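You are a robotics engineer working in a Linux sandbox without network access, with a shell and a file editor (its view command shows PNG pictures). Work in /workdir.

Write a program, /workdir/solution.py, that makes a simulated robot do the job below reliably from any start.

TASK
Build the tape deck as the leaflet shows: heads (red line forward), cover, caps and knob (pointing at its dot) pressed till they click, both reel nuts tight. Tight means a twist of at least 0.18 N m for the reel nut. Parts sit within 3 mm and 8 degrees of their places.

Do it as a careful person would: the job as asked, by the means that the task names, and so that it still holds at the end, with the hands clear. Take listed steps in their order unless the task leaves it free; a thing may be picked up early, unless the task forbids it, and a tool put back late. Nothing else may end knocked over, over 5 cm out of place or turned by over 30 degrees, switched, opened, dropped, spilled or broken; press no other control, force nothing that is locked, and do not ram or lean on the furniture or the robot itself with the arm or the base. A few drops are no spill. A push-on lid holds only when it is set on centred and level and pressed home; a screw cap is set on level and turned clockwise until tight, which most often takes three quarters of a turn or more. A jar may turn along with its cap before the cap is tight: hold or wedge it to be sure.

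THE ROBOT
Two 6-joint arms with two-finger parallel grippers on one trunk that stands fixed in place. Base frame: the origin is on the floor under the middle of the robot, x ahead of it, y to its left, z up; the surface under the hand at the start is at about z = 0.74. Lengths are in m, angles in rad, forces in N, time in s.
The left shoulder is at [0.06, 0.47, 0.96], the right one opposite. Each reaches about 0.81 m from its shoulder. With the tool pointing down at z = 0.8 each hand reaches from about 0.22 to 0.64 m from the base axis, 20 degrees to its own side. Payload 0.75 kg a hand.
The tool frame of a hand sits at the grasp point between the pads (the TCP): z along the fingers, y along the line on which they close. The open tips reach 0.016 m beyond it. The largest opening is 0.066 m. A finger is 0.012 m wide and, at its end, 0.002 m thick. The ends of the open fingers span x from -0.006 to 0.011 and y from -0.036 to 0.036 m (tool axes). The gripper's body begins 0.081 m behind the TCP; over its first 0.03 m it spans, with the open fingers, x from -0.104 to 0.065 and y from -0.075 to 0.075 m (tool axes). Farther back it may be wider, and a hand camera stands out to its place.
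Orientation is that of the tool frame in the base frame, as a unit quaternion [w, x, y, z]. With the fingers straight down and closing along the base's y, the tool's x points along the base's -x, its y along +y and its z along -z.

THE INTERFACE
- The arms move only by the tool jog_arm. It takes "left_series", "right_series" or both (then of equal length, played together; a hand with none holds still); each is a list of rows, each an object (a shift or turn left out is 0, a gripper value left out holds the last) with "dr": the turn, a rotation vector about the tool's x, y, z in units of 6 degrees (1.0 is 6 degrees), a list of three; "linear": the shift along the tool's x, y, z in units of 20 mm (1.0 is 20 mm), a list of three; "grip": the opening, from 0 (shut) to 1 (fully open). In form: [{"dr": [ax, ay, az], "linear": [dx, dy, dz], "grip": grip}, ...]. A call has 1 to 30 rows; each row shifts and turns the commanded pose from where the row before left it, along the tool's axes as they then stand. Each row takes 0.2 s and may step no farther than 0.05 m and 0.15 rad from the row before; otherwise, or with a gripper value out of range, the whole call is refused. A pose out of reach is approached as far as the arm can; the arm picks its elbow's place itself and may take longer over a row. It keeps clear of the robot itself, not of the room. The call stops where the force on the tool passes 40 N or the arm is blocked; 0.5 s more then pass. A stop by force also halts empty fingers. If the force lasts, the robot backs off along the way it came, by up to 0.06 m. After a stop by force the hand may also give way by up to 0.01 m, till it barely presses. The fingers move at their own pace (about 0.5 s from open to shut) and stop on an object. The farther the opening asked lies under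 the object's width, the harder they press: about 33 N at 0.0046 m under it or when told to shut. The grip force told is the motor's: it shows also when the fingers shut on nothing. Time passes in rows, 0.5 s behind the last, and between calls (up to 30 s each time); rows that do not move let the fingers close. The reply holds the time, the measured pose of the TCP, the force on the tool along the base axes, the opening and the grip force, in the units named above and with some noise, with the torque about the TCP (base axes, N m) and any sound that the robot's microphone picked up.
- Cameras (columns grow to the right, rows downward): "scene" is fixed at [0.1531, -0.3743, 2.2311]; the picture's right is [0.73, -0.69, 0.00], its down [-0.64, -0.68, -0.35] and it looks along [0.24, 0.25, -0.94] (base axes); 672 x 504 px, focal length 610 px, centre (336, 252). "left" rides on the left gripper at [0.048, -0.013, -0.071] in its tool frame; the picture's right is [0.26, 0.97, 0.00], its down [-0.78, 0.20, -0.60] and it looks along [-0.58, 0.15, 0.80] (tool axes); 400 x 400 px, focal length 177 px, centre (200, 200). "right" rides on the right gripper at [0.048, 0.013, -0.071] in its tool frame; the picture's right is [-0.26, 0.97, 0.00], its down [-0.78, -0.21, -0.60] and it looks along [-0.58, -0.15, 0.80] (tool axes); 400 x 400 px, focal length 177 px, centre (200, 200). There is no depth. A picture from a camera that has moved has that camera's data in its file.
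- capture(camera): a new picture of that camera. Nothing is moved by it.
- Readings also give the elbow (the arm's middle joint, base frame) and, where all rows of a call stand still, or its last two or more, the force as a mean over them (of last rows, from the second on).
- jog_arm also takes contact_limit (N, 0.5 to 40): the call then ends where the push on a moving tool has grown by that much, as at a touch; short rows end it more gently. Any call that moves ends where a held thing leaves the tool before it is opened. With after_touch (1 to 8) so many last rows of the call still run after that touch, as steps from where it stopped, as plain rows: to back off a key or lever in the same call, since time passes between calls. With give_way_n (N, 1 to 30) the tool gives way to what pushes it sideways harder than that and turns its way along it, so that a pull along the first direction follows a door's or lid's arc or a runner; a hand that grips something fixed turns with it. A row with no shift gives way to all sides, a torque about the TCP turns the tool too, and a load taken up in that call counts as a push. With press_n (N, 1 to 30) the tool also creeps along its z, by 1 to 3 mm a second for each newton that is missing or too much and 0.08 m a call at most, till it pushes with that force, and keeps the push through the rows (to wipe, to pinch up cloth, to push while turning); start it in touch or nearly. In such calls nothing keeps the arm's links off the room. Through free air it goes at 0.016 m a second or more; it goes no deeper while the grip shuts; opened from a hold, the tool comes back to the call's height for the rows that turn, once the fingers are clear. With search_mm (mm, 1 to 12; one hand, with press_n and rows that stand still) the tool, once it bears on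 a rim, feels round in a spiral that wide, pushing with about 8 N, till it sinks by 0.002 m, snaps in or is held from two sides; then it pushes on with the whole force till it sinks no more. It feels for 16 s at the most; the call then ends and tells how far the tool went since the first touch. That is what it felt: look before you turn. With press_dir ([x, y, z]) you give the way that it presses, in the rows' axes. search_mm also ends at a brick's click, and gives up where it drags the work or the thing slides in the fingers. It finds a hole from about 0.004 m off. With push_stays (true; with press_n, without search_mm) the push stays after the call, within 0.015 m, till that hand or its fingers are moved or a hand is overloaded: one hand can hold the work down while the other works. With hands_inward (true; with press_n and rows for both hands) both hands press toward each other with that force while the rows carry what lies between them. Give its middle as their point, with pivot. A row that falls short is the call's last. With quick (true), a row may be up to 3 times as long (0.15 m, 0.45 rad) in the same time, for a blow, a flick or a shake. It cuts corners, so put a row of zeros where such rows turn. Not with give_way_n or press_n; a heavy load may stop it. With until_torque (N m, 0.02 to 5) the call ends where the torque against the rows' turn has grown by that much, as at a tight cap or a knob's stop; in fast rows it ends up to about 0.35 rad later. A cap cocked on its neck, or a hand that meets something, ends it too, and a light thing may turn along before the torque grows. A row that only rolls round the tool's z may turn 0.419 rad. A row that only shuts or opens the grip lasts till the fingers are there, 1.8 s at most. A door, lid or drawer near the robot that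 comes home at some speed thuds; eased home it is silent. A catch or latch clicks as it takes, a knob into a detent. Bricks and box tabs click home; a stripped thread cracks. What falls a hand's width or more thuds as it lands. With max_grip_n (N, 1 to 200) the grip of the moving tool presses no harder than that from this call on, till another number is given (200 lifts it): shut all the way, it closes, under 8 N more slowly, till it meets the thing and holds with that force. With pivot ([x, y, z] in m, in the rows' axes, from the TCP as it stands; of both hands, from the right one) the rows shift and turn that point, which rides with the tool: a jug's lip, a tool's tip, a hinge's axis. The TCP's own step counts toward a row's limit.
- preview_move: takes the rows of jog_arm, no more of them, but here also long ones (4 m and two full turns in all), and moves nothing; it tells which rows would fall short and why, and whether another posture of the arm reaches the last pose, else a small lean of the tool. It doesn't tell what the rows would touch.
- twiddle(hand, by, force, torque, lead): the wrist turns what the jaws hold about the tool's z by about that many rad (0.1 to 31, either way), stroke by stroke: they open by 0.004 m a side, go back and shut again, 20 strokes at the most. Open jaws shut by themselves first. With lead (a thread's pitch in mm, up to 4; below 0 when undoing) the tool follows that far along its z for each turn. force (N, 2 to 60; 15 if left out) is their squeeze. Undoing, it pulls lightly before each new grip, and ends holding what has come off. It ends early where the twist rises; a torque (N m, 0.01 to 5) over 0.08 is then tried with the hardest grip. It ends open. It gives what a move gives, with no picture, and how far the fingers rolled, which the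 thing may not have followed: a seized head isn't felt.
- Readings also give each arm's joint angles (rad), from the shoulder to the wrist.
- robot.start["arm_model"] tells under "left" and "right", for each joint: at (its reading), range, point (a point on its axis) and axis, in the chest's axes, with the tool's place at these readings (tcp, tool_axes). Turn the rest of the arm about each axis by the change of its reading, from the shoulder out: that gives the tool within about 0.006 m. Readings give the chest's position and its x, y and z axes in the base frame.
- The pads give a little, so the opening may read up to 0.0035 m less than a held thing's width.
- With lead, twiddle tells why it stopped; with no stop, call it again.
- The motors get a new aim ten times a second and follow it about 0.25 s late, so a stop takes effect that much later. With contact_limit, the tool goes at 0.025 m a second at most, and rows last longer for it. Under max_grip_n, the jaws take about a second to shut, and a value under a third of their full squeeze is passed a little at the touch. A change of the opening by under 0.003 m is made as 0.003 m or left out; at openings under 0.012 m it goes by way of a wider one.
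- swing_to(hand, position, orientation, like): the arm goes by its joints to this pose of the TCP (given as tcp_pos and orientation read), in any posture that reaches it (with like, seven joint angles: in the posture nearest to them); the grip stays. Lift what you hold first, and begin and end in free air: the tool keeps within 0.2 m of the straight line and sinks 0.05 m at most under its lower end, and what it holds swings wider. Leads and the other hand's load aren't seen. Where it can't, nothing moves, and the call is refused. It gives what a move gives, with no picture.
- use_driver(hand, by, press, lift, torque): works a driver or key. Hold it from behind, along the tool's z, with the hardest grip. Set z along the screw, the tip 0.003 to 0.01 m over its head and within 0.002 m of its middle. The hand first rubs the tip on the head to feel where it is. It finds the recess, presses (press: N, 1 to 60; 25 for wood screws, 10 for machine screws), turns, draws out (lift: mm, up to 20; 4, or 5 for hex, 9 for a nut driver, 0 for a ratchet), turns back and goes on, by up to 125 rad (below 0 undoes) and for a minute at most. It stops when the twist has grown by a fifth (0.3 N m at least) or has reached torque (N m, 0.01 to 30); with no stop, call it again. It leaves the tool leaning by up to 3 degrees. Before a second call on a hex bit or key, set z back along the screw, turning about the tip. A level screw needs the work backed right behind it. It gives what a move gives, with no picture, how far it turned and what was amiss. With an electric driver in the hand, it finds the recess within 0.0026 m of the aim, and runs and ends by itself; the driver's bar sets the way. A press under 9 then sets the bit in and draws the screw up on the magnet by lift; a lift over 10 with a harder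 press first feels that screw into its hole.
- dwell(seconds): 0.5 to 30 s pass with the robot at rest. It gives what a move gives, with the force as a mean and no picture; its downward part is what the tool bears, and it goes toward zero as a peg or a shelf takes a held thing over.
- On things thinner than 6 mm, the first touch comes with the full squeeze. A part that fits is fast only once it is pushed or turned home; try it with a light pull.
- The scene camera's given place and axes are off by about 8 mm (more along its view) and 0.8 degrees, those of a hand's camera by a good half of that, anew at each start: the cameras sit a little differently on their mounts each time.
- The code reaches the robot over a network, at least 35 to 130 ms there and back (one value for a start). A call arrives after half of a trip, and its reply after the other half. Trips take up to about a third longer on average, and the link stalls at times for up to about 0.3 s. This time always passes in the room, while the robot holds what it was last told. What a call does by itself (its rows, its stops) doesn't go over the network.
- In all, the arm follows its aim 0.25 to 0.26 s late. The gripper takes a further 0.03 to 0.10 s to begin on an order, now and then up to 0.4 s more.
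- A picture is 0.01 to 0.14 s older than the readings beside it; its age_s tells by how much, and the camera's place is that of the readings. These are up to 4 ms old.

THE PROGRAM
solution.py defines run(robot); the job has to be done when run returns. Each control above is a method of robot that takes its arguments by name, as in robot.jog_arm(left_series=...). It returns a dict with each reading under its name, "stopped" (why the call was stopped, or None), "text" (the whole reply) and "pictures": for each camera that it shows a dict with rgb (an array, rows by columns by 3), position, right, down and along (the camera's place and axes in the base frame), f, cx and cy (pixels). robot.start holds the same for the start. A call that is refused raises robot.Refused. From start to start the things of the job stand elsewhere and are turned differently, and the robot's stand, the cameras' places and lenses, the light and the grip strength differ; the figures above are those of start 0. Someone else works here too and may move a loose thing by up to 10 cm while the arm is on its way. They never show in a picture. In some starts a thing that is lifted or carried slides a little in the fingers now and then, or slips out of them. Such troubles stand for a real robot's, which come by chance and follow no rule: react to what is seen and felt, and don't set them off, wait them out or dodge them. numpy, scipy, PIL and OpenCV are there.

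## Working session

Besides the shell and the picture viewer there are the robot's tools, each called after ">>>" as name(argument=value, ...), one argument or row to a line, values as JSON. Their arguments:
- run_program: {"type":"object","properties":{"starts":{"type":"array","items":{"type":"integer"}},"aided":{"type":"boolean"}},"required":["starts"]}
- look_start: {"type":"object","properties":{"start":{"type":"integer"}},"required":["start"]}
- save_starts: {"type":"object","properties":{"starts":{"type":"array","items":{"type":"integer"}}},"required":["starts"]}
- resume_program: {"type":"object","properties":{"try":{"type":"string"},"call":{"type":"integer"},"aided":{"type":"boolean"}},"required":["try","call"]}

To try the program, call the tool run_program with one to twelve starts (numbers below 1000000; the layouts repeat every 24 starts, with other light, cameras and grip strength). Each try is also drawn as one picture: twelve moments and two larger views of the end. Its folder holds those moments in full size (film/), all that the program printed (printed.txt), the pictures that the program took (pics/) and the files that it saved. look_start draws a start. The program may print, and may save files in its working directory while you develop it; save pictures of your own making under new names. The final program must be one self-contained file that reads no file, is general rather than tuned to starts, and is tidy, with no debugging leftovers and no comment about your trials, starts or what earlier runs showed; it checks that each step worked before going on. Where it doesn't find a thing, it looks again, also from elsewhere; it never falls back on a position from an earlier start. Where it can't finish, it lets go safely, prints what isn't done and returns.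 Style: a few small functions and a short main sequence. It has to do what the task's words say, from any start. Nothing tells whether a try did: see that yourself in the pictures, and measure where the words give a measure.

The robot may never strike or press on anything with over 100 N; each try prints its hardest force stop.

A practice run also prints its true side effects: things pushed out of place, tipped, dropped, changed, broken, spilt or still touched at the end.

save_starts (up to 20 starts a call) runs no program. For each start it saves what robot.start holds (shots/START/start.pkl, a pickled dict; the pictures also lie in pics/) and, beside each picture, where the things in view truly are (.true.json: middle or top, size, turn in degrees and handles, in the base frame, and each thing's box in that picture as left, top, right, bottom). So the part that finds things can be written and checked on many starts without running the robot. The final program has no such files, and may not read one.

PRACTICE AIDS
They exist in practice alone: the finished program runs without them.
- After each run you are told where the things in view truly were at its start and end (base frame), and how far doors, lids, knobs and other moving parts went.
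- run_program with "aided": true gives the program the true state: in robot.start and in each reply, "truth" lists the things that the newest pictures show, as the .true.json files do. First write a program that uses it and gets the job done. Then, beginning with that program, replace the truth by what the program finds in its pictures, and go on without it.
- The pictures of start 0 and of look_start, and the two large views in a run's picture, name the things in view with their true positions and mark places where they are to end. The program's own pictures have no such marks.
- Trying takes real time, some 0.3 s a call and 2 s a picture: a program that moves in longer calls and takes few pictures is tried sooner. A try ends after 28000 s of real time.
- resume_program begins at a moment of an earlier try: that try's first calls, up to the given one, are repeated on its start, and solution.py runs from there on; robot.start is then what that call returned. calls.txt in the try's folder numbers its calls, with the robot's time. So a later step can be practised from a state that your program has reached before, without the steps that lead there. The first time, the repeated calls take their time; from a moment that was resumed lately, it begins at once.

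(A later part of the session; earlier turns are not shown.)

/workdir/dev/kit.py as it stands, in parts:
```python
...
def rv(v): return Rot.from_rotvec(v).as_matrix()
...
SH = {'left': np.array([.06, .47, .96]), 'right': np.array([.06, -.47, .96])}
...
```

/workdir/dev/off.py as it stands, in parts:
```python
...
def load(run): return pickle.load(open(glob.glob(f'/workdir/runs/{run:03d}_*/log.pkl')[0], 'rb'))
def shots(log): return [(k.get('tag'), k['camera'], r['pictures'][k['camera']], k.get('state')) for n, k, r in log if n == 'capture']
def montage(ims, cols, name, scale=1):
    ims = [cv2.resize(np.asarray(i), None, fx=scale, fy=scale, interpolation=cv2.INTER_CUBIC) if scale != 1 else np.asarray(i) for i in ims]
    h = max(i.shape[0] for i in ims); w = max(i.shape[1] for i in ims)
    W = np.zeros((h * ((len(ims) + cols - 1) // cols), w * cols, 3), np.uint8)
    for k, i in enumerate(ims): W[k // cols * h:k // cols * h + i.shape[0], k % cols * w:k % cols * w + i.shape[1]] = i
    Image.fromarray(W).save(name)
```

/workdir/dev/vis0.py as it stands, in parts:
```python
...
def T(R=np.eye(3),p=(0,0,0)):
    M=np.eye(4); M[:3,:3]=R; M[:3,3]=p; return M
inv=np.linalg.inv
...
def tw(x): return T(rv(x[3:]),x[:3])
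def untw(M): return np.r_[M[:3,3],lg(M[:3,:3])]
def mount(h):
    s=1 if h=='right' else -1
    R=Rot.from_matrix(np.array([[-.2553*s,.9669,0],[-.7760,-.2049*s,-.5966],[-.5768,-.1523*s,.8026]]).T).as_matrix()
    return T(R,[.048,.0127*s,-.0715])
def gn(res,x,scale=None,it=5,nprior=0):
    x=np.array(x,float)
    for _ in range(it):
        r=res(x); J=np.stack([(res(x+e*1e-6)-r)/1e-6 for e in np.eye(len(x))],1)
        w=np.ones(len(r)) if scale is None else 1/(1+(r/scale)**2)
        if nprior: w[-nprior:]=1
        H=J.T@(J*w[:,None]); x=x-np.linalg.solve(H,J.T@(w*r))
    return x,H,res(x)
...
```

```bash
cd /workdir; ls -la . dev runs; cat dev/kit.py
```

```text
.:
total 40
drwxr-xr-x  7 agent agent 4096 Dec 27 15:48 .
drwxr-xr-x 22 root  root  4096 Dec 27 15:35 ..
drwxr-xr-x  2 agent agent 4096 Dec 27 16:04 dev
drwxr-xr-x  2 agent agent 4096 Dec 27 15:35 pics
drwxr-xr-x 10 agent agent 4096 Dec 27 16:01 runs
drwxr-xr-x 26 agent agent 4096 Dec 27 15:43 shots
-rw-r--r--  1 agent agent 7121 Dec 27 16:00 solution.py
drwxr-xr-x  3 agent agent 4096 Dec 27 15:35 start0

dev:
total 84
drwxr-xr-x 2 agent agent  4096 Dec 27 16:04 .
drwxr-xr-x 7 agent agent  4096 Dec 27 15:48 ..
-rw-r--r-- 1 agent agent  2327 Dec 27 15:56 ba0.py
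-rw-r--r-- 1 agent agent  7371 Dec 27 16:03 ba1.pkl
-rw-r--r-- 1 agent agent  1088 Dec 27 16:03 ba1.py
-rw-r--r-- 1 agent agent   790 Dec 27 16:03 ba2.py
-rw-r--r-- 1 agent agent 17260 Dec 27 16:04 ba3.pkl
-rw-r--r-- 1 agent agent  1431 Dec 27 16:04 ba3.py
-rw-r--r-- 1 agent agent  1566 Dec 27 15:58 decks.pkl
-rw-r--r-- 1 agent agent  1439 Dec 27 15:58 decks.py
-rw-r--r-- 1 agent agent   876 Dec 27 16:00 gripview.py
-rw-r--r-- 1 agent agent  6422 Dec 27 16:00 kit.py
-rw-r--r-- 1 agent agent  1268 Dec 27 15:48 off.py
-rw-r--r-- 1 agent agent  4924 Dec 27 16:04 vis0.py

runs:
total 40
drwxr-xr-x 10 agent agent 4096 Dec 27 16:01 .
drwxr-xr-x  7 agent agent 4096 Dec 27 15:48 ..
drwxr-xr-x  3 agent agent 4096 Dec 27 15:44 003_start1
drwxr-xr-x  4 agent agent 4096 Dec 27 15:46 004_start0
drwxr-xr-x  4 agent agent 4096 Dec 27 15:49 005_start3
drwxr-xr-x  4 agent agent 4096 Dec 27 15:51 006_start3
drwxr-xr-x  4 agent agent 4096 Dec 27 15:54 007_start3
drwxr-xr-x  4 agent agent 4096 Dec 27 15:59 008_start3
drwxr-xr-x  4 agent agent 4096 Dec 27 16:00 009_start3
drwxr-xr-x  4 agent agent 4096 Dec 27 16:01 010_start3
import numpy as np, pickle, time
from scipy.spatial.transform import Rotation as Rot
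np.set_printoptions(precision=4, suppress=True, linewidth=200)
def rv(v): return Rot.from_rotvec(v).as_matrix()
def lg(R): return Rot.from_matrix(R).as_rotvec()
def unit(v): v = np.asarray(v, float); return v / np.linalg.norm(v)
def pose(r, h):
    q = r[h + '_orientation']
    return np.array(r[h + '_tcp_pos']), Rot.from_quat([q[1], q[2], q[3], q[0]]).as_matrix()
def quat(R):
    q = Rot.from_matrix(R).as_quat(); return [float(q[3]), float(q[0]), float(q[1]), float(q[2])]
DOWN = np.diag([-1., 1, -1])
SH = {'left': np.array([.06, .47, .96]), 'right': np.array([.06, -.47, .96])}
def tool(az, tilt, roll=0):
    """fingers lean outwards along azimuth az by tilt (deg)"""
    return rv([0, 0, np.radians(az)]) @ rv([0, -np.radians(tilt), 0]) @ DOWN @ rv([0, 0, np.radians(roll)])
def azim(h, p): return np.degrees(np.arctan2(p[1] - SH[h][1], p[0] - SH[h][0]))
class Dev:
    def __init__(s, robot):
        s.r = robot; s.last = robot.start; s.log = [('start', {}, robot.start)]
        s.cmd = {h: pose(robot.start, h) for h in SH}
    def call(s, name, **k):
        r = getattr(s.r, name)(**k); s.log.append((name, k, r))
        if 'clock' in r: s.last = r
        return r
    def pose(s, h): return pose(s.last, h)
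    def swing(s, h, p, R, like=None):
        k = dict(hand=h, position=[float(x) for x in p], orientation=quat(R))
        if like is not None: k['like'] = [float(x) for x in like]
        try: r = s.call('swing_to', **k)
        except s.r.Refused as e:
            print('refused', e); return None
        s.cmd[h] = (np.array(p, float), R); return r
    def rows(s, h, p, R=None, step=.02, rstep=.12, n=None):
        p0, R0 = s.cmd[h]; R = R0 if R is None else R; p = np.array(p, float)
        w = lg(R0.T @ R)
        n = n or max(1, int(np.ceil(max(np.linalg.norm(p - p0) / step, np.linalg.norm(w) / rstep))))
        out = []
        for i in range(n):
            Ri = R0 @ rv(w * i / n)
            out.append({'linear': [float(x) for x in Ri.T @ (p - p0) / n / .02], 'dr': [float(x) for x in w / n / np.radians(6)]})
        s.cmd[h] = (p, R)
        return out
    def move(s, h, p, R=None, step=.02, rstep=.12, n=None, **k):
        rows = s.rows(h, p, R, step, rstep, n)
        for i in range(0, len(rows), 30):
            r = s.call('jog_arm', **{h + '_series': rows[i:i + 30]}, **k)
        return r
    def grip(s, h, w, **k):
        return s.call('jog_arm', **{h + '_series': [{'grip': float(min(1, w / .066))}]}, **k)
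    def shot(s, cam, tag=''):
        r = s.call('capture', camera=cam); s.log[-1] = ('capture', {'camera': cam, 'tag': tag, 'state': {k: v for k, v in s.last.items() if k not in ('pictures', 'truth')}}, r)
        return r['pictures'][cam]
    def show(s, h, tag=''):
        r = s.last; p, R = s.pose(h); pc, Rc = s.cmd[h]
        print(tag, 't', r['clock'], 'p', p, 'err', (p - pc) * 1000, 'rot', np.degrees(lg(R @ Rc.T)), 'F', r[h + '_force'], 'w', r[h + '_gripper_width'], 'q', r[h + '_joint angles'], r['stopped'])
    def save(s, name='log.pkl'):
        pickle.dump(s.log, open(name, 'wb'))
JI = [0, 1, 3, 4, 5, 6]
class Kin:
    def __init__(s, start, h):
        m = start['arm_model'][h]; s.h = h
        s.at = np.array(m['at'])[JI]; s.rng = np.array(m['range'])[JI]
        s.pt = np.array(m['point'])[JI] + start['chest position']
        s.ax = np.array([unit(m['axis'][j]) for j in JI])
        s.tcp = np.array(m['tcp']) + start['chest position']
        s.R0 = Rot.from_matrix(np.array(m['tool_axes']).T).as_matrix()
    def fk(s, q, jac=False):
        R = np.eye(3); t = np.zeros(3); A = []; P = []
        for i in range(6):
            A.append(R @ s.ax[i]); P.append(R @ s.pt[i] + t)
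            Ri = rv(s.ax[i] * (q[i] - s.at[i])); t = t + R @ (s.pt[i] - Ri @ s.pt[i]); R = R @ Ri
        p = R @ s.tcp + t
        if jac: return p, R @ s.R0, np.vstack([np.cross(A, p - np.array(P)).T, np.array(A).T]), np.array(P)
        return p, R @ s.R0
    def ik(s, p, R, q):
        q = np.array(q, float)
        for _ in range(100):
            p0, R0, J, _P = s.fk(q, True); e = np.r_[p - p0, lg(R @ R0.T)]
            if np.abs(e).max() < 1e-7: break
            dq = np.linalg.solve(J.T @ J + 1e-6 * np.eye(6), J.T @ e); q += dq * min(1, .3 / np.abs(dq).max())
        return q
    def joints(s, r):
        h = s.h; q0 = np.array(r[h + '_joint angles'])[JI]; p, R = pose(r, h); q = q0.copy()
        for _ in range(2):
            p0, R0, J, P = s.fk(q, True)
            Je = np.zeros((3, 6)); Je[:, :2] = np.cross(J[3:, :2].T, P[2] - P[:2]).T
            A = np.vstack([J[:3] / 1e-4, J[3:] / 8e-4, np.eye(6) / 8e-4, Je / 1e-4])
            b = np.r_[(p - p0) / 1e-4, lg(R @ R0.T) / 8e-4, (q0 - q) / 8e-4, (r[h + '_elbow'] - P[2]) / 1e-4]
            q = q + np.linalg.lstsq(A, b, rcond=None)[0]
        return q
LO = np.array([-3.054, -1.815, .035, -3.054, -1.833, -3.054]); HI = np.array([3.054, 1.222, 3.107, 3.054, 2.199, 3.054])
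def aik(h, p, R):
    w = np.asarray(p) - .2 * R[:, 2] - SH[h]; q1 = np.arctan2(w[1], w[0]); r = np.hypot(w[0], w[1]); D = np.linalg.norm(w)
    a, b, off = np.hypot(.0595, .3), .3, np.arctan2(.0595, .3)
    c = (D * D - a * a - b * b) / (2 * a * b)
    if abs(c) > 1: return []
    e = np.arccos(c); q2 = np.arctan2(r, w[2]) - np.arctan2(b * np.sin(e), a + b * np.cos(e)) - off; q3 = e + off
    M = (rv([0, 0, q1]) @ rv([0, q2 + q3, 0])).T @ R; out = []
    for s in (1, -1):
        q = np.array([q1, q2, q3, np.arctan2(s * M[1, 2], s * M[0, 2]), s * np.arccos(np.clip(M[2, 2], -1, 1)), np.arctan2(s * M[2, 1], -s * M[2, 0])])
        if h == 'left': q *= [-1, 1, 1, -1, 1, -1]
        if (q > LO).all() and (q < HI).all(): out.append(q)
    return out
def afk(h, q):
    q = np.array(q, float) * ([-1, 1, 1, -1, 1, -1] if h == 'left' else 1)
    A = rv([0, 0, q[0]]) @ rv([0, q[1], 0]); B = A @ rv([0, q[2], 0]); R = B @ rv([0, 0, q[3]]) @ rv([0, q[4], 0]) @ rv([0, 0, q[5]])
    return SH[h] + A @ [.0595, 0, .3] + B @ [0, 0, .3] + .2 * R[:, 2], R
def jmove(d, h, q1, rate=.09):
    q0 = np.array(d.last[h + '_joint angles'])[JI]; n = int(np.ceil(np.abs(q1 - q0).sum() / rate / 1.5)) + 2; rows = []
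    for i in range(1, n + 1): rows += d.rows(h, *afk(h, q0 + (q1 - q0) * i / n), step=.045, rstep=.14)
    for i in range(0, len(rows), 30): r = d.call('jog_arm', **{h + '_series': rows[i:i + 30]})
    return r
```

```bash
cd /workdir; cat dev/off.py dev/vis0.py; cat dev/ba3.py
```

```text
import numpy as np, pickle, json, cv2, glob
from PIL import Image
exec(open('/workdir/dev/kit.py').read())
def cam(p): return np.array(p['position']), np.array([p['right'], p['down'], p['along']]).T
def back(p, uv, z):
    c, R = cam(p); d = R @ np.array([(uv[0] - p['cx']) / p['f'], (uv[1] - p['cy']) / p['f'], 1]); return c + d * (z - c[2]) / d[2]
def proj(p, X):
    c, R = cam(p); Y = (np.atleast_2d(X) - c) @ R; return Y[:, :2] / Y[:, 2:] * p['f'] + [p['cx'], p['cy']]
def start(s): return pickle.load(open(f'/workdir/shots/{s}/start.pkl', 'rb'))
def load(run): return pickle.load(open(glob.glob(f'/workdir/runs/{run:03d}_*/log.pkl')[0], 'rb'))
def shots(log): return [(k.get('tag'), k['camera'], r['pictures'][k['camera']], k.get('state')) for n, k, r in log if n == 'capture']
def montage(ims, cols, name, scale=1):
    ims = [cv2.resize(np.asarray(i), None, fx=scale, fy=scale, interpolation=cv2.INTER_CUBIC) if scale != 1 else np.asarray(i) for i in ims]
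    h = max(i.shape[0] for i in ims); w = max(i.shape[1] for i in ims)
    W = np.zeros((h * ((len(ims) + cols - 1) // cols), w * cols, 3), np.uint8)
    for k, i in enumerate(ims): W[k // cols * h:k // cols * h + i.shape[0], k % cols * w:k % cols * w + i.shape[1]] = i
    Image.fromarray(W).save(name)
exec(open('/workdir/dev/off.py').read())
from scipy.optimize import least_squares
MM=1e-3
def T(R=np.eye(3),p=(0,0,0)):
    M=np.eye(4); M[:3,:3]=R; M[:3,3]=p; return M
inv=np.linalg.inv
def ap(M,X): return np.asarray(X)@M[:3,:3].T+M[:3,3]
def tw(x): return T(rv(x[3:]),x[:3])
def untw(M): return np.r_[M[:3,3],lg(M[:3,:3])]
def mount(h):
    s=1 if h=='right' else -1
    R=Rot.from_matrix(np.array([[-.2553*s,.9669,0],[-.7760,-.2049*s,-.5966],[-.5768,-.1523*s,.8026]]).T).as_matrix()
    return T(R,[.048,.0127*s,-.0715])
def gn(res,x,scale=None,it=5,nprior=0):
    x=np.array(x,float)
    for _ in range(it):
        r=res(x); J=np.stack([(res(x+e*1e-6)-r)/1e-6 for e in np.eye(len(x))],1)
        w=np.ones(len(r)) if scale is None else 1/(1+(r/scale)**2)
        if nprior: w[-nprior:]=1
        H=J.T@(J*w[:,None]); x=x-np.linalg.solve(H,J.T@(w*r))
    return x,H,res(x)
class View:
    def __init__(s,pic,h,w):
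        s.img=pic['rgb'].astype(np.float32); s.f=pic['f']; s.h=h; s.w=w; c,R=cam(pic); s.read=T(Rot.from_matrix(R).as_matrix(),c)
        s.gray=s.img.mean(2)
        m=np.zeros((400,400),np.uint8)
        for sg in(1,-1):
            P=[(x*sx,sg*(w/2/MM+t),z) for x,tt,z in [(5,4,18),(20,21,-28),(31,25,-45),(31,25,-55)] for sx in(1,-1) for t in(-1.5,tt)]
            uv=s.px(ap(inv(mount(h)),np.array(P)*MM)); cv2.fillConvexPoly(m,cv2.convexHull(np.int32(np.clip(uv,-2000,2000))),1)
        s.free=1-cv2.dilate(m,np.ones((13,13),np.uint8)).astype(np.float32)
    def px(s,Y): return Y[...,:2]/np.maximum(Y[...,2:],.005)*s.f+199.5
    def at(s,im,uv): 
        sh=uv.shape[:-1]; o=cv2.remap(im,uv.reshape(-1,sh[-1],2).astype(np.float32),None,cv2.INTER_LINEAR,borderValue=0); return o.reshape(*sh,*im.shape[2:])
G=dict(hx=.140,hy=.1685)
WORDS={'SUPPLY':(-14,83.2,6.5,22),'TAKE':(-14,-83.2,6.5,25),'ERASE':(-102.7,50.9,6,18.5),'RECORD':(-102.7,11.9,6,19.5),'PLAY':(-102.7,-26.7,6,15),'Harm':(-125.8,-.5,9,38.5),'SPEED':(-129.6,130.9,6,17.5),'dot':(-86,130.5,5.5,5.5)}
def plate_pts(G):
    X=[];N=[];I=[]
    for i,(n,t,a,b) in enumerate([((1,0),(0,1),G['hx'],G['hy']),((-1,0),(0,1),G['hx'],G['hy']),((0,1),(1,0),G['hy'],G['hx']),((0,-1),(1,0),G['hy'],G['hx'])]):
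        for u in np.linspace(-.97,.97,60): X.append([*(np.array(n)*a+np.array(t)*u*b),0]); N.append([*n,0]); I.append(i)
    return np.array(X),np.array(N,float),np.array(I)
def edges(v,M,X,N,rng):
    Y=ap(M,X); uv=v.px(Y); t=v.px(ap(M,X+np.cross(N,[0,0,1])*MM))-uv; t/=np.linalg.norm(t,axis=1)[:,None]+1e-9; n=np.c_[t[:,1],-t[:,0]]
    n*=np.sign(((v.px(ap(M,X+N*MM))-uv)*n).sum(1))[:,None]
    s=np.arange(-rng-2,rng+2.01,.5); U=uv[:,None]+s[None,:,None]*n[:,None]
    b=v.img.min(2); p=np.mean([v.at(b,U+k*t[:,None]) for k in(-2,-1,0,1,2)],0); fr=v.at(v.free,U)
    g=(p[:,:-4]-p[:,4:]); g=g*(p[:,:-4]>1.5*p[:,4:])*(fr[:,:-4]>.99)*(fr[:,4:]>.99); s=s[2:-2]
    k=np.clip((g*np.exp(-.5*(s/rng)**2)).argmax(1),2,len(s)-3); i=np.arange(len(k))
    w=np.stack([g[i,k+d] for d in range(-2,3)],1); w=np.maximum(w-.5*w.max(1,keepdims=True),0)
    off=s[k]+.5*(w@np.arange(-2,3))/(w.sum(1)+1e-9)
    ok=(g[i,k]>25)&(Y[:,2]>.02)&(g[i,k-2]>0)&(g[i,k+2]>0)
    return ok,uv+off[:,None]*n,n
def word(v,M,x,y,a,b):
    gx,gy=np.meshgrid(np.arange(-a,a+.01,.25)+x,np.arange(-b,b+.01,.25)+y,indexing='ij'); X=np.stack([gx,gy,0*gx],-1)*MM
    Y=ap(M,X); uv=v.px(Y)
    if Y[...,2].min()<.02 or v.at(v.free,uv).min()<.99: return None
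    p=v.at(v.img[...,1],uv); bg=cv2.morphologyEx(cv2.GaussianBlur(p,(0,0),2),cv2.MORPH_CLOSE,np.ones((33,33)),borderType=cv2.BORDER_REPLICATE)
    d=np.maximum(1-p/bg-.1,0); m=d.sum()+1e-9
    c=np.array([(d*gx).sum(),(d*gy).sum(),0])/m
    rim=max(d[0].mean(),d[-1].mean(),d[:,0].mean(),d[:,-1].mean())
    return v.px(ap(M,c*MM)),c[:2],m/16,rim
def fit(v,M,G,W,rngs=(30,15,8,4,3),prior=(.02,.05)):
    M0=M; X,N,I=plate_pts(G)
    for r in rngs:
        ok,uv,n=edges(v,M,X,N,r); ws={}
        if r<=4:
            for k,b in WORDS.items():
                o=word(v,M,*b)
                if o is not None and o[3]<.03 and o[2]>2: ws[k]=o
        P=np.array([[*W.get(k,WORDS[k][:2]),0] for k in ws]).reshape(-1,3)*MM; Q=np.array([o[0] for o in ws.values()]).reshape(-1,2)
        def res(x):
            Mx=tw(x)@M0; return np.r_[((v.px(ap(Mx,X[ok]))-uv[ok])*n[ok]).sum(1),((v.px(ap(Mx,P))-Q)*(2 if W else .3)).ravel(),x[:3]/prior[0],x[3:]/prior[1]]
        x,H,rr=gn(res,untw(M@inv(M0)),max(r/4,.5),nprior=6); M=tw(x)@M0
    return M,dict(ok=ok,uv=uv,n=n,ws=ws,res=rr,H=H)
def draw(v,M,o=None,X=None,k=1.25):
    im=cv2.resize(v.img*(.6+.4*v.free[...,None])+25*(1-v.free[...,None]),None,fx=k,fy=k,interpolation=cv2.INTER_CUBIC).clip(0,255).astype(np.uint8)
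    Y=ap(M,plate_pts(G)[0] if X is None else X)
    for u in v.px(Y[Y[:,2]>.01]): cv2.circle(im,np.int32((u+.5)*k*16-8),12,(255,0,255),-1,cv2.LINE_AA,4)
    if o:
        for w in o['ws'].values(): cv2.circle(im,np.int32((w[0]+.5)*k),3,(0,255,0),1)
    return im
exec(open('/workdir/dev/vis0.py').read())
L=load(7); S={s[0]:s for s in shots(L)}; V=pickle.load(open('dev/ba1.pkl','rb'))
views=[View(S[t][2],h,S[t][3][h+'_gripper_width']) for t,h,q,M in V]; Ms=[x[3] for x in V]; W={}
names=list(WORDS)
for it in range(3):
    obs=[]
    for i,v in enumerate(views):
        Ms[i],o=fit(v,Ms[i],G,W,rngs=(6,4,3),prior=(.01,.02)); obs.append(o)
    I=plate_pts(G)[2]
    def res(x):
        Gx=dict(hx=x[0],hy=G['hy']); X=plate_pts(Gx)[0]; r=[]
        for i,(v,o) in enumerate(zip(views,obs)):
            d=x[17+6*i:23+6*i]; M=tw(d)@Ms[i]; ok=o['ok']
            r.append(((v.px(ap(M,X[ok]))-o['uv'][ok])*o['n'][ok]).sum(1))
            for k,w in o['ws'].items(): j=names.index(k); r.append(2*(v.px(ap(M,np.r_[x[1+2*j:3+2*j],0]))-w[0]))
            r.append(d*10)
        return np.concatenate(r)
    x=np.r_[G['hx'],np.ravel([W.get(k,WORDS[k][:2]) for k in names])*MM,np.zeros(6*len(views))]
    x,H,r=gn(res,x,.4,it=3); G['hx']=x[0]; W={k:x[1+2*j:3+2*j]/MM for j,k in enumerate(names)}
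    Ms=[tw(x[17+6*i:23+6*i])@M for i,M in enumerate(Ms)]
    print(G,W,np.median(np.abs(r)))
out=[]
for (t,h,q,_),v,M in zip(V,views,Ms):
    M,o=fit(v,M,G,W,rngs=(3,),prior=(.1,.2)); out.append((t,h,q,M,o['H']))
    print(t,o['ok'].sum(),np.sqrt(np.diag(inv(o['H'])))*.15*1e3,' '.join('%s %.1f %.1f m%.0f'%(k,*(w[1]-W[k]),w[2]) for k,w in o['ws'].items()))
pickle.dump((out,G,W),open('dev/ba3.pkl','wb'))
```

View /workdir/start0/pics/000_scene.png

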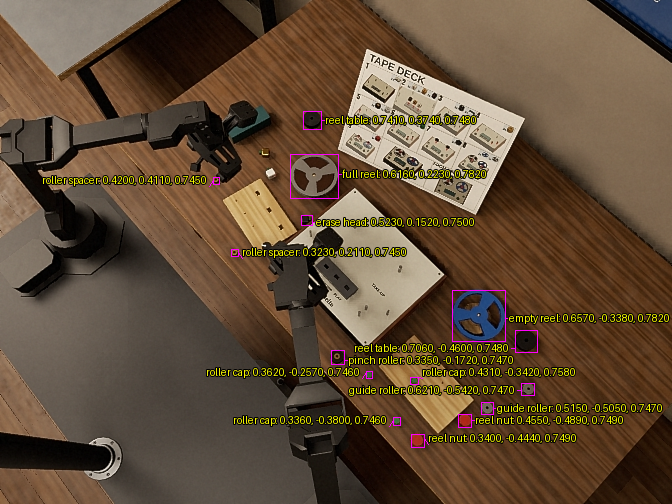

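```bash
cd /workdir; cat > /tmp/a.py <<'E'
exec(open('/workdir/dev/off.py').read())
L=load(7); S=shots(L); print([s[0] for s in S])
ims=[]
for s in S:
    if s[0] in ('R0','R3','R6','R9','R12','R15','L0','L3','l0','l3','l6','l9'):
        im=s[2]['rgb'].copy(); cv2.putText(im,s[0],(5,20),0,.7,(255,0,255),2); ims.append(im)
montage(ims,4,'/tmp/m.png')
E
python3 /tmp/a.py; cat shots/3/pics/*scene*.true.json | head -c 1500; cat runs/010_start3/printed.txt | head -20; ls runs/010_start3
```

```text
['R0', 'R1', 'R2', 'R3', 'R4', 'R5', 'R6', 'R7', 'R8', 'R9', 'R10', 'R11', 'R12', 'R13', 'R14', 'R15', 'R16', 'R17', 'R18', 'r0', 'r3', 'r4', 'r5', 'r6', 'L0', 'L1', 'L2', 'L3', 'L4', 'L5', 'l0', 'l1', 'l2', 'l3', 'l4', 'l5', 'l6', 'l7', 'l8', 'l9', 'l10', 'l11', 'l12', 'w0.05', 'w0.03', 'w0.016', 'w0']
{"time_s": 0.0, "things": [{"name": "reel table", "centre": [0.673, 0.21, 0.748], "size": [0.05, 0.05, 0.016], "yaw": 75.0, "tilt": 0, "foot_top_z": [0.74, 0.756], "box": [117, 332, 151, 362]}, {"name": "full reel", "centre": [0.515, 0.185, 0.782], "size": [0.127, 0.127, 0.012], "yaw": -115.0, "tilt": 0, "foot_top_z": [0.776, 0.788], "box": [190, 297, 270, 360]}, {"name": "reel table", "centre": [0.617, -0.497, 0.748], "size": [0.05, 0.05, 0.016], "yaw": 166.0, "tilt": 0, "foot_top_z": [0.74, 0.756], "box": [244, 138, 263, 152]}, {"name": "empty reel", "centre": [0.501, -0.393, 0.782], "size": [0.127, 0.127, 0.012], "yaw": -50.0, "tilt": 0, "foot_top_z": [0.776, 0.788], "box": [264, 140, 316, 168]}, {"name": "roller spacer", "centre": [0.249, -0.044, 0.745], "size": [0.016, 0.016, 0.01], "yaw": 59.0, "tilt": 0, "foot_top_z": [0.74, 0.75], "box": [389, 257, 397, 266]}, {"name": "guide roller", "centre": [0.598, -0.195, 0.747], "size": [0.026, 0.026, 0.014], "yaw": -178.0, "tilt": 0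, "foot_top_z": [0.74, 0.754], "box": [229, 204, 241, 215]}, {"name": "roller spacer", "centre": [0.577, 0.33, 0.745], "size": [0.016, 0.016, 0.01], "yaw": 148.0, "tilt": 0, "foot_top_z": [0.74, 0.75], "box": [162, 409, 175, 422]}, {"name": "guide roller", "centre": [0.265, -0.489, 0.747], "size": [0.026, 0.026, 0.014], "yaw": -5.0, "tilt": 0, "foot_top_z": [0.74, 0.754], "box": [381, 147, 391, 156]}, {"name": "roller spacer", "centre": [0.267, 0.21, 0.745], "size": [0.016, 0.016, 0.01], "yaw": -16.0[ 0.6077  0.4302  1.9947 -2.2758  1.28   -1.2198] t 13.0 p [0.5607 0.2971 1.0235] err [ 0.7 -2.9  3.5] rot [-1.5574 -0.1058 -0.1085] F [-0.3, -0.5, 0.6] w 0.066 q [0.614, 0.426, 0.0, 1.981, -2.262, 1.272, -1.213] None
[ 0.6077  0.4302  1.9947 -2.2758  1.28    0.351 ] t 20.6 p [0.5606 0.2979 1.0205] err [ 0.6 -2.1  0.5] rot [-0.46    0.5677  0.0032] F [0.6, -0.2, 0.5] w 0.0118 q [0.613, 0.428, 0.0, 1.986, -2.262, 1.267, 0.342] None
[ 0.6077  0.4302  1.9947 -2.2758  1.28   -2.7906] t 30.9 p [0.5609 0.2979 1.0196] err [ 0.9 -2.1 -0.4] rot [-1.3898  0.2839 -0.277 ] F [-0.1, -0.4, -0.6] w 0.0118 q [0.611, 0.429, 0.0, 1.986, -2.265, 1.265, -2.779] None
calls.txt
film
film.png
log.pkl
pics
printed.txt
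solution.py
```

View /tmp/m.png

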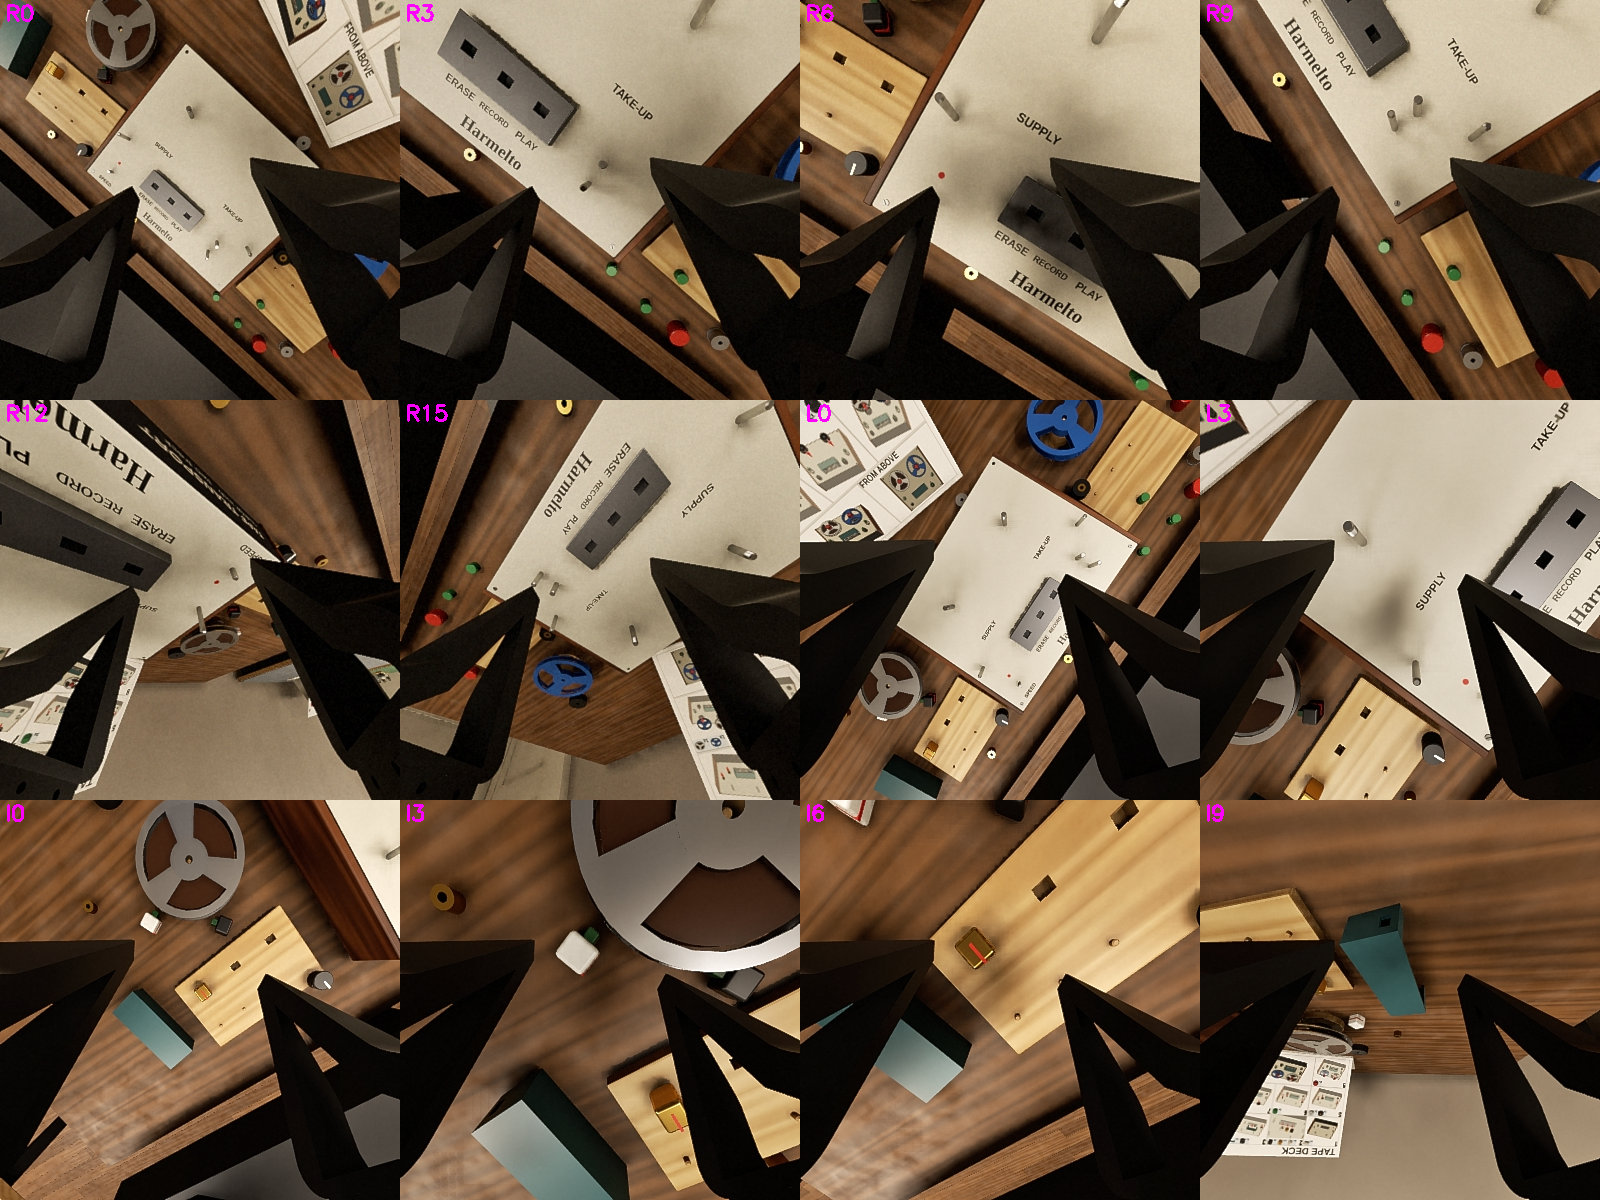

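```bash
cd /workdir; cat > dev/kinfit.py <<'E'
exec(open('/workdir/dev/vis0.py').read())
V,G,W=pickle.load(open('dev/ba3.pkl','rb'))
def chain(h,q):
    sg=np.array([-1,1,1,-1,1,-1]) if h=='left' else np.ones(6); q=q*sg
    R1=rv([0,0,q[0]]); A=R1@rv([0,q[1],0]); B=A@rv([0,q[2],0]); C=B@rv([0,0,q[3]]); D=C@rv([0,q[4],0]); R=D@rv([0,0,q[5]])
    e=SH[h]+A@[.0595,0,.3]; w=e+B@[0,0,.3]
    ax=np.array([R1[:,2],A[:,1],B[:,1],C[:,2],D[:,1],R[:,2]])*sg[:,None]; pt=np.array([SH[h],SH[h],e,e,w,w])
    ms=[(.79,SH[h]+A@[.012,0,.2],2),(.32,e+B@[0,0,.105],3),(.41,e+B@[0,0,.25],4),(.115,w+D@[0,0,.047],5),(.6,w+R@[-.015,0,.09],6)]
    tau=np.zeros(6)
    for m,c,n in ms:
        tau[:n]+=(np.cross(c-pt[:n],[0,0,-9.81*m])*ax[:n]).sum(1)
    return T(R,w+.2*R[:,2]),tau
def run(h,mode):
    Vs=[v for v in V if v[1]==h and np.sqrt(np.diag(inv(v[4])))[3:].max()*.15<.002]
    D0=chain(h,Vs[0][2])[0]@mount(h)@Vs[0][3]; D0=T(np.eye(3),D0[:3,3])
    Ls=[np.linalg.cholesky(inv(inv(v[4])*.15**2+np.diag([1e-4]*3+[6e-4]*3)**2)).T for v in Vs]
    def errs(x):
        out=[]
        for t,_,q,M,H in Vs:
            tau=chain(h,q)[1]
            qq=q+x[:6]+x[19:25]*tau+x[25:31]*np.tanh(tau/.03)+x[31:37]*q
            Ms=M.copy(); Ms[:3,3]*=1+x[18]
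            Mp=inv(chain(h,qq)[0]@mount(h)@tw(x[6:12]))@D0@tw(x[12:18])
            out.append(untw(Mp@inv(Ms)))
        return np.array(out)
    pr=np.r_[[.05]*6,[.005]*3,[.015]*3,[.1]*3,[.001,.001,.05],.05,[.02 if 'c' in mode else 1e-6]*6,[.01 if 'b' in mode else 1e-6]*6,[.01 if 's' in mode else 1e-6]*6]
    def res(x): return np.r_[np.concatenate([L@e for L,e in zip(Ls,errs(x))]),x/pr]
    x,H,r=gn(res,np.zeros(37),None,it=5); sd=np.sqrt(np.diag(inv(H)))
    print(h,mode,len(Vs),'chi',np.sqrt(np.mean(r**2)),'rms',np.sqrt((errs(x)**2).mean(0))*1e3)
    for n,a,b in [('off',0,6),('mount',6,12),('deck',12,18),('scale',18,19),('c',19,25),('b',25,31),('s',31,37)]:
        if len(n)>1 or n in mode: print('  ',n,x[a:b]*1e3,'+-',np.round(sd[a:b]*1e3,1))
    print('   deck at',(D0@tw(x[12:18]))[:3,3])
    return errs(x),Vs
if __name__=='__main__':
    for m in ('','c','cb','cbs'): e,Vs=run('right',m)
    e,Vs=run('right','cb')
    for v,ee in zip(Vs,e): print(v[0],np.round(ee*1e3,1),np.round(v[2],2),np.round(chain('right',v[2])[1],2))
    run('left','c')
E
python3 dev/kinfit.py
```

```text
right  15 chi 1.7425296357622402 rms [0.7142 0.5936 0.3705 2.7922 2.4071 1.7503]
   off [-13.6823   1.8137  -1.277   78.8379 -33.0864  15.5056] +- [34.7  1.   0.6  0.3  0.2 14.2]
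   mount [ 4.7883 -4.1986  0.5576  2.5802 -2.409  -2.7171] +- [ 0.7  0.1  0.2  0.2  8.5 11.4]
   deck [-0.3886 26.9346 15.6336 -3.7883 -0.4173 11.1296] +- [13.1 12.8  0.5  0.6  0.6 34.7]
   scale [-43.0811] +- [0.4]
   deck at [ 0.4276 -0.0924  0.8113]
right c 15 chi 1.6846392449104364 rms [0.6932 0.5845 0.3776 2.9062 2.3264 1.6956]
   off [-13.9434   6.1888  -5.3753  79.159  -33.326   14.972 ] +- [34.7  1.7  1.4  0.3  0.2 14.2]
   mount [ 4.7505 -4.1394  0.4554  2.7565 -2.5136 -2.8336] +- [ 0.7  0.1  0.2  0.2  8.5 11.4]
   deck [ 0.2519 27.492  15.7361 -3.267  -0.852  11.4033] +- [13.1 12.8  0.5  0.7  0.6 34.7]
   scale [-42.9379] +- [0.6]
   c [  0.      -0.422    0.4173  -8.8994   1.7796 -12.3114] +- [20.   0.1  0.4  2.6  1.6 16.9]
   deck at [ 0.4282 -0.0919  0.8114]
right cb 15 chi 1.6591824742681833 rms [0.6861 0.5814 0.3682 2.8474 2.3074 1.5756]
   off [-13.9062   6.0328  -5.1548  79.3029 -33.2273  15.1709] +- [34.7  9.9  9.9  0.3  0.2 14.2]
   mount [ 4.7378 -4.013   0.1699  2.781  -2.3969 -2.7175] +- [ 0.8  0.1  0.2  0.2  8.5 11.4]
   deck [ 0.3401 27.6578 16.2268 -2.9663 -1.0238 11.3648] +- [13.1 12.8  0.6  0.7  0.6 34.7]
   scale [-42.5413] +- [0.6]
   c [ 0.     -0.4139  0.0855 -9.5699 -3.4997 -0.2261] +- [20.   0.1  0.4  7.8  2.3 20. ]
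   b [ 0.      0.2413 -0.2062 -0.0546  1.5873 -1.3586] +- [10.   9.8  9.8  0.6  0.5  1.2]
   deck at [ 0.4283 -0.0917  0.8119]
right cbs 15 chi 1.5856127790872474 rms [0.6645 0.5562 0.3496 2.8071 2.1598 1.4767]
   off [-15.9308   3.8593 -27.213   79.3529 -33.2987  15.5511] +- [34.7 10.4 12.2  0.4  0.3 14.2]
   mount [ 4.7686 -4.4915  0.1572  2.2161 -2.3754 -2.6759] +- [ 0.8  0.2  0.3  0.3  8.5 11.4]
   deck [ 0.1949 29.062  15.5164 -2.9198 -1.1664 13.2483] +- [13.2 12.8  0.6  0.7  0.7 34.7]
   scale [-36.0177] +- [2.1]
   c [ 0.     -0.3887  2.0755 -0.0253 -2.0088  0.2294] +- [20.   0.7  0.9  9.4  2.7 20. ]
   b [ 0.      0.1544 -1.0885 -0.3705  1.171   0.5604] +- [10.   9.8  9.8  0.7  0.6  1.5]
   s [ 5.0099  8.0601  8.0144 -0.4188  3.1111 -0.4554] +- [1.6 3.2 2.4 0.3 1.2 0.2]
   deck at [ 0.4281 -0.0903  0.8112]
right cb 15 chi 1.6591824742681833 rms [0.6861 0.5814 0.3682 2.8474 2.3074 1.5756]
   off [-13.9062   6.0328  -5.1548  79.3029 -33.2273  15.1709] +- [34.7  9.9  9.9  0.3  0.2 14.2]
   mount [ 4.7378 -4.013   0.1699  2.781  -2.3969 -2.7175] +- [ 0.8  0.1  0.2  0.2  8.5 11.4]
   deck [ 0.3401 27.6578 16.2268 -2.9663 -1.0238 11.3648] +- [13.1 12.8  0.6  0.7  0.6 34.7]
   scale [-42.5413] +- [0.6]
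   c [ 0.     -0.4139  0.0855 -9.5699 -3.4997 -0.2261] +- [20.   0.1  0.4  7.8  2.3 20. ]
   b [ 0.      0.2413 -0.2062 -0.0546  1.5873 -1.3586] +- [10.   9.8  9.8  0.6  0.5  1.2]
   deck at [ 0.4283 -0.0917  0.8119]
R0 [ 1.4 -0.5  0.1 -0.7 -3.8 -1.3] [ 0.78  0.18  1.54 -0.    0.93  2.87] [0.   5.55 3.6  0.02 0.2  0.01]
R1 [ 0.5  0.2 -0.4 -0.4 -1.5 -1.1] [ 0.94  0.18  1.67  2.86 -0.85  0.32] [ 0.    5.42  3.49  0.11 -0.16  0.01]
R2 [ 1.2  0.7  0.9  2.7 -3.6 -0.6] [0.5  0.17 1.9  0.47 0.59 2.09] [ 0.    5.14  3.26 -0.08  0.19  0.01]
R3 [-0.1 -0.  -0.1 -0.2 -0.2 -1.9] [0.76 0.04 2.19 0.   0.51 2.87] [0.   4.02 2.88 0.02 0.15 0.01]
R4 [ 0.2 -0.5  0.  -3.5 -1.1 -0.4] [0.91 0.21 2.05 0.28 0.4  2.43] [ 0.    4.99  2.83 -0.02  0.19  0.01]
R6 [-0.5 -1.2  0.  -7.5  2.6 -2.1] [ 1.09  0.5   1.63  2.64 -0.52  0.55] [ 0.    6.72  3.13  0.11 -0.16  0.01]
R9 [ 0.3 -0.6 -0.3 -2.6 -2.1  0.3] [ 0.62 -0.12  2.44  0.59  0.43  1.9 ] [ 0.    2.95  2.69 -0.06  0.13  0.01]
R10 [-0.2  0.  -0.1  0.   0.7  0.2] [ 0.76 -0.03  2.21  0.    0.82 -0.  ] [ 0.    3.74  3.   -0.    0.17  0.  ]
R11 [ 0.2  0.2 -0.1  0.1 -0.8 -0.8] [ 0.99  0.25  1.85 -0.19  0.86  0.69] [ 0.    5.49  3.15  0.11  0.17 -0.  ]
R12 [-0.9 -1.2  0.6 -5.3  4.1  1.7] [1.03 0.44 1.65 0.   0.74 0.  ] [ 0.    6.56  3.26 -0.    0.26  0.  ]
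R13 [ 0.2  0.4 -0.   0.7 -1.3  1.6] [ 0.65  0.31  1.67  0.06  1.12 -0.74] [ 0.    5.91  3.24 -0.08  0.09  0.  ]
R14 [-0.9 -0.2  0.1 -0.8  2.7  2.3] [0.78 0.34 1.34 0.   1.49 0.69] [ 0.    6.29  3.47  0.06  0.05 -0.  ]
R15 [-0.3 -0.1 -0.   1.1  1.2 -0.8] [0.86 0.39 1.41 0.   1.35 1.39] [ 0.    6.44  3.36  0.08  0.01 -0.  ]
R16 [-0.   0.3 -0.2  2.6 -0.2  0.5] [ 0.65  0.38  1.47 -0.    1.33 -1.39] [ 0.    6.32  3.31 -0.08 -0.    0.  ]
R17 [-1.2 -0.7  0.8 -1.   3.   3.6] [ 0.86  0.    2.49 -0.04  0.06  0.03] [ 0.    3.43  2.47  0.    0.4  -0.  ]
left c 5 chi 0.9990091619715727 rms [0.2918 0.4961 0.1547 1.2831 0.9539 0.3996]
   off [ 13.8163 -18.4685   9.4835 -77.3569 -30.6823  13.2119] +- [34.4  9.5 11.7  0.9  2.7 14.3]
   mount [-0.25   -0.5788 12.7265  1.9814  4.1214  1.7231] +- [ 0.6  0.9  1.4  0.4  8.5 11.5]
   deck [20.1848  4.2514  5.3698 -1.9955  3.6649 10.5428] +- [19.3 12.9  1.4  0.9  0.7 34.4]
   scale [-38.371] +- [1.9]
   c [  0.       0.286    2.8076  31.5052   8.3822 -11.8755] +- [20.   0.6  3.4 12.8  8.6 19. ]
   deck at [ 0.4359 -0.092   0.8155]
```

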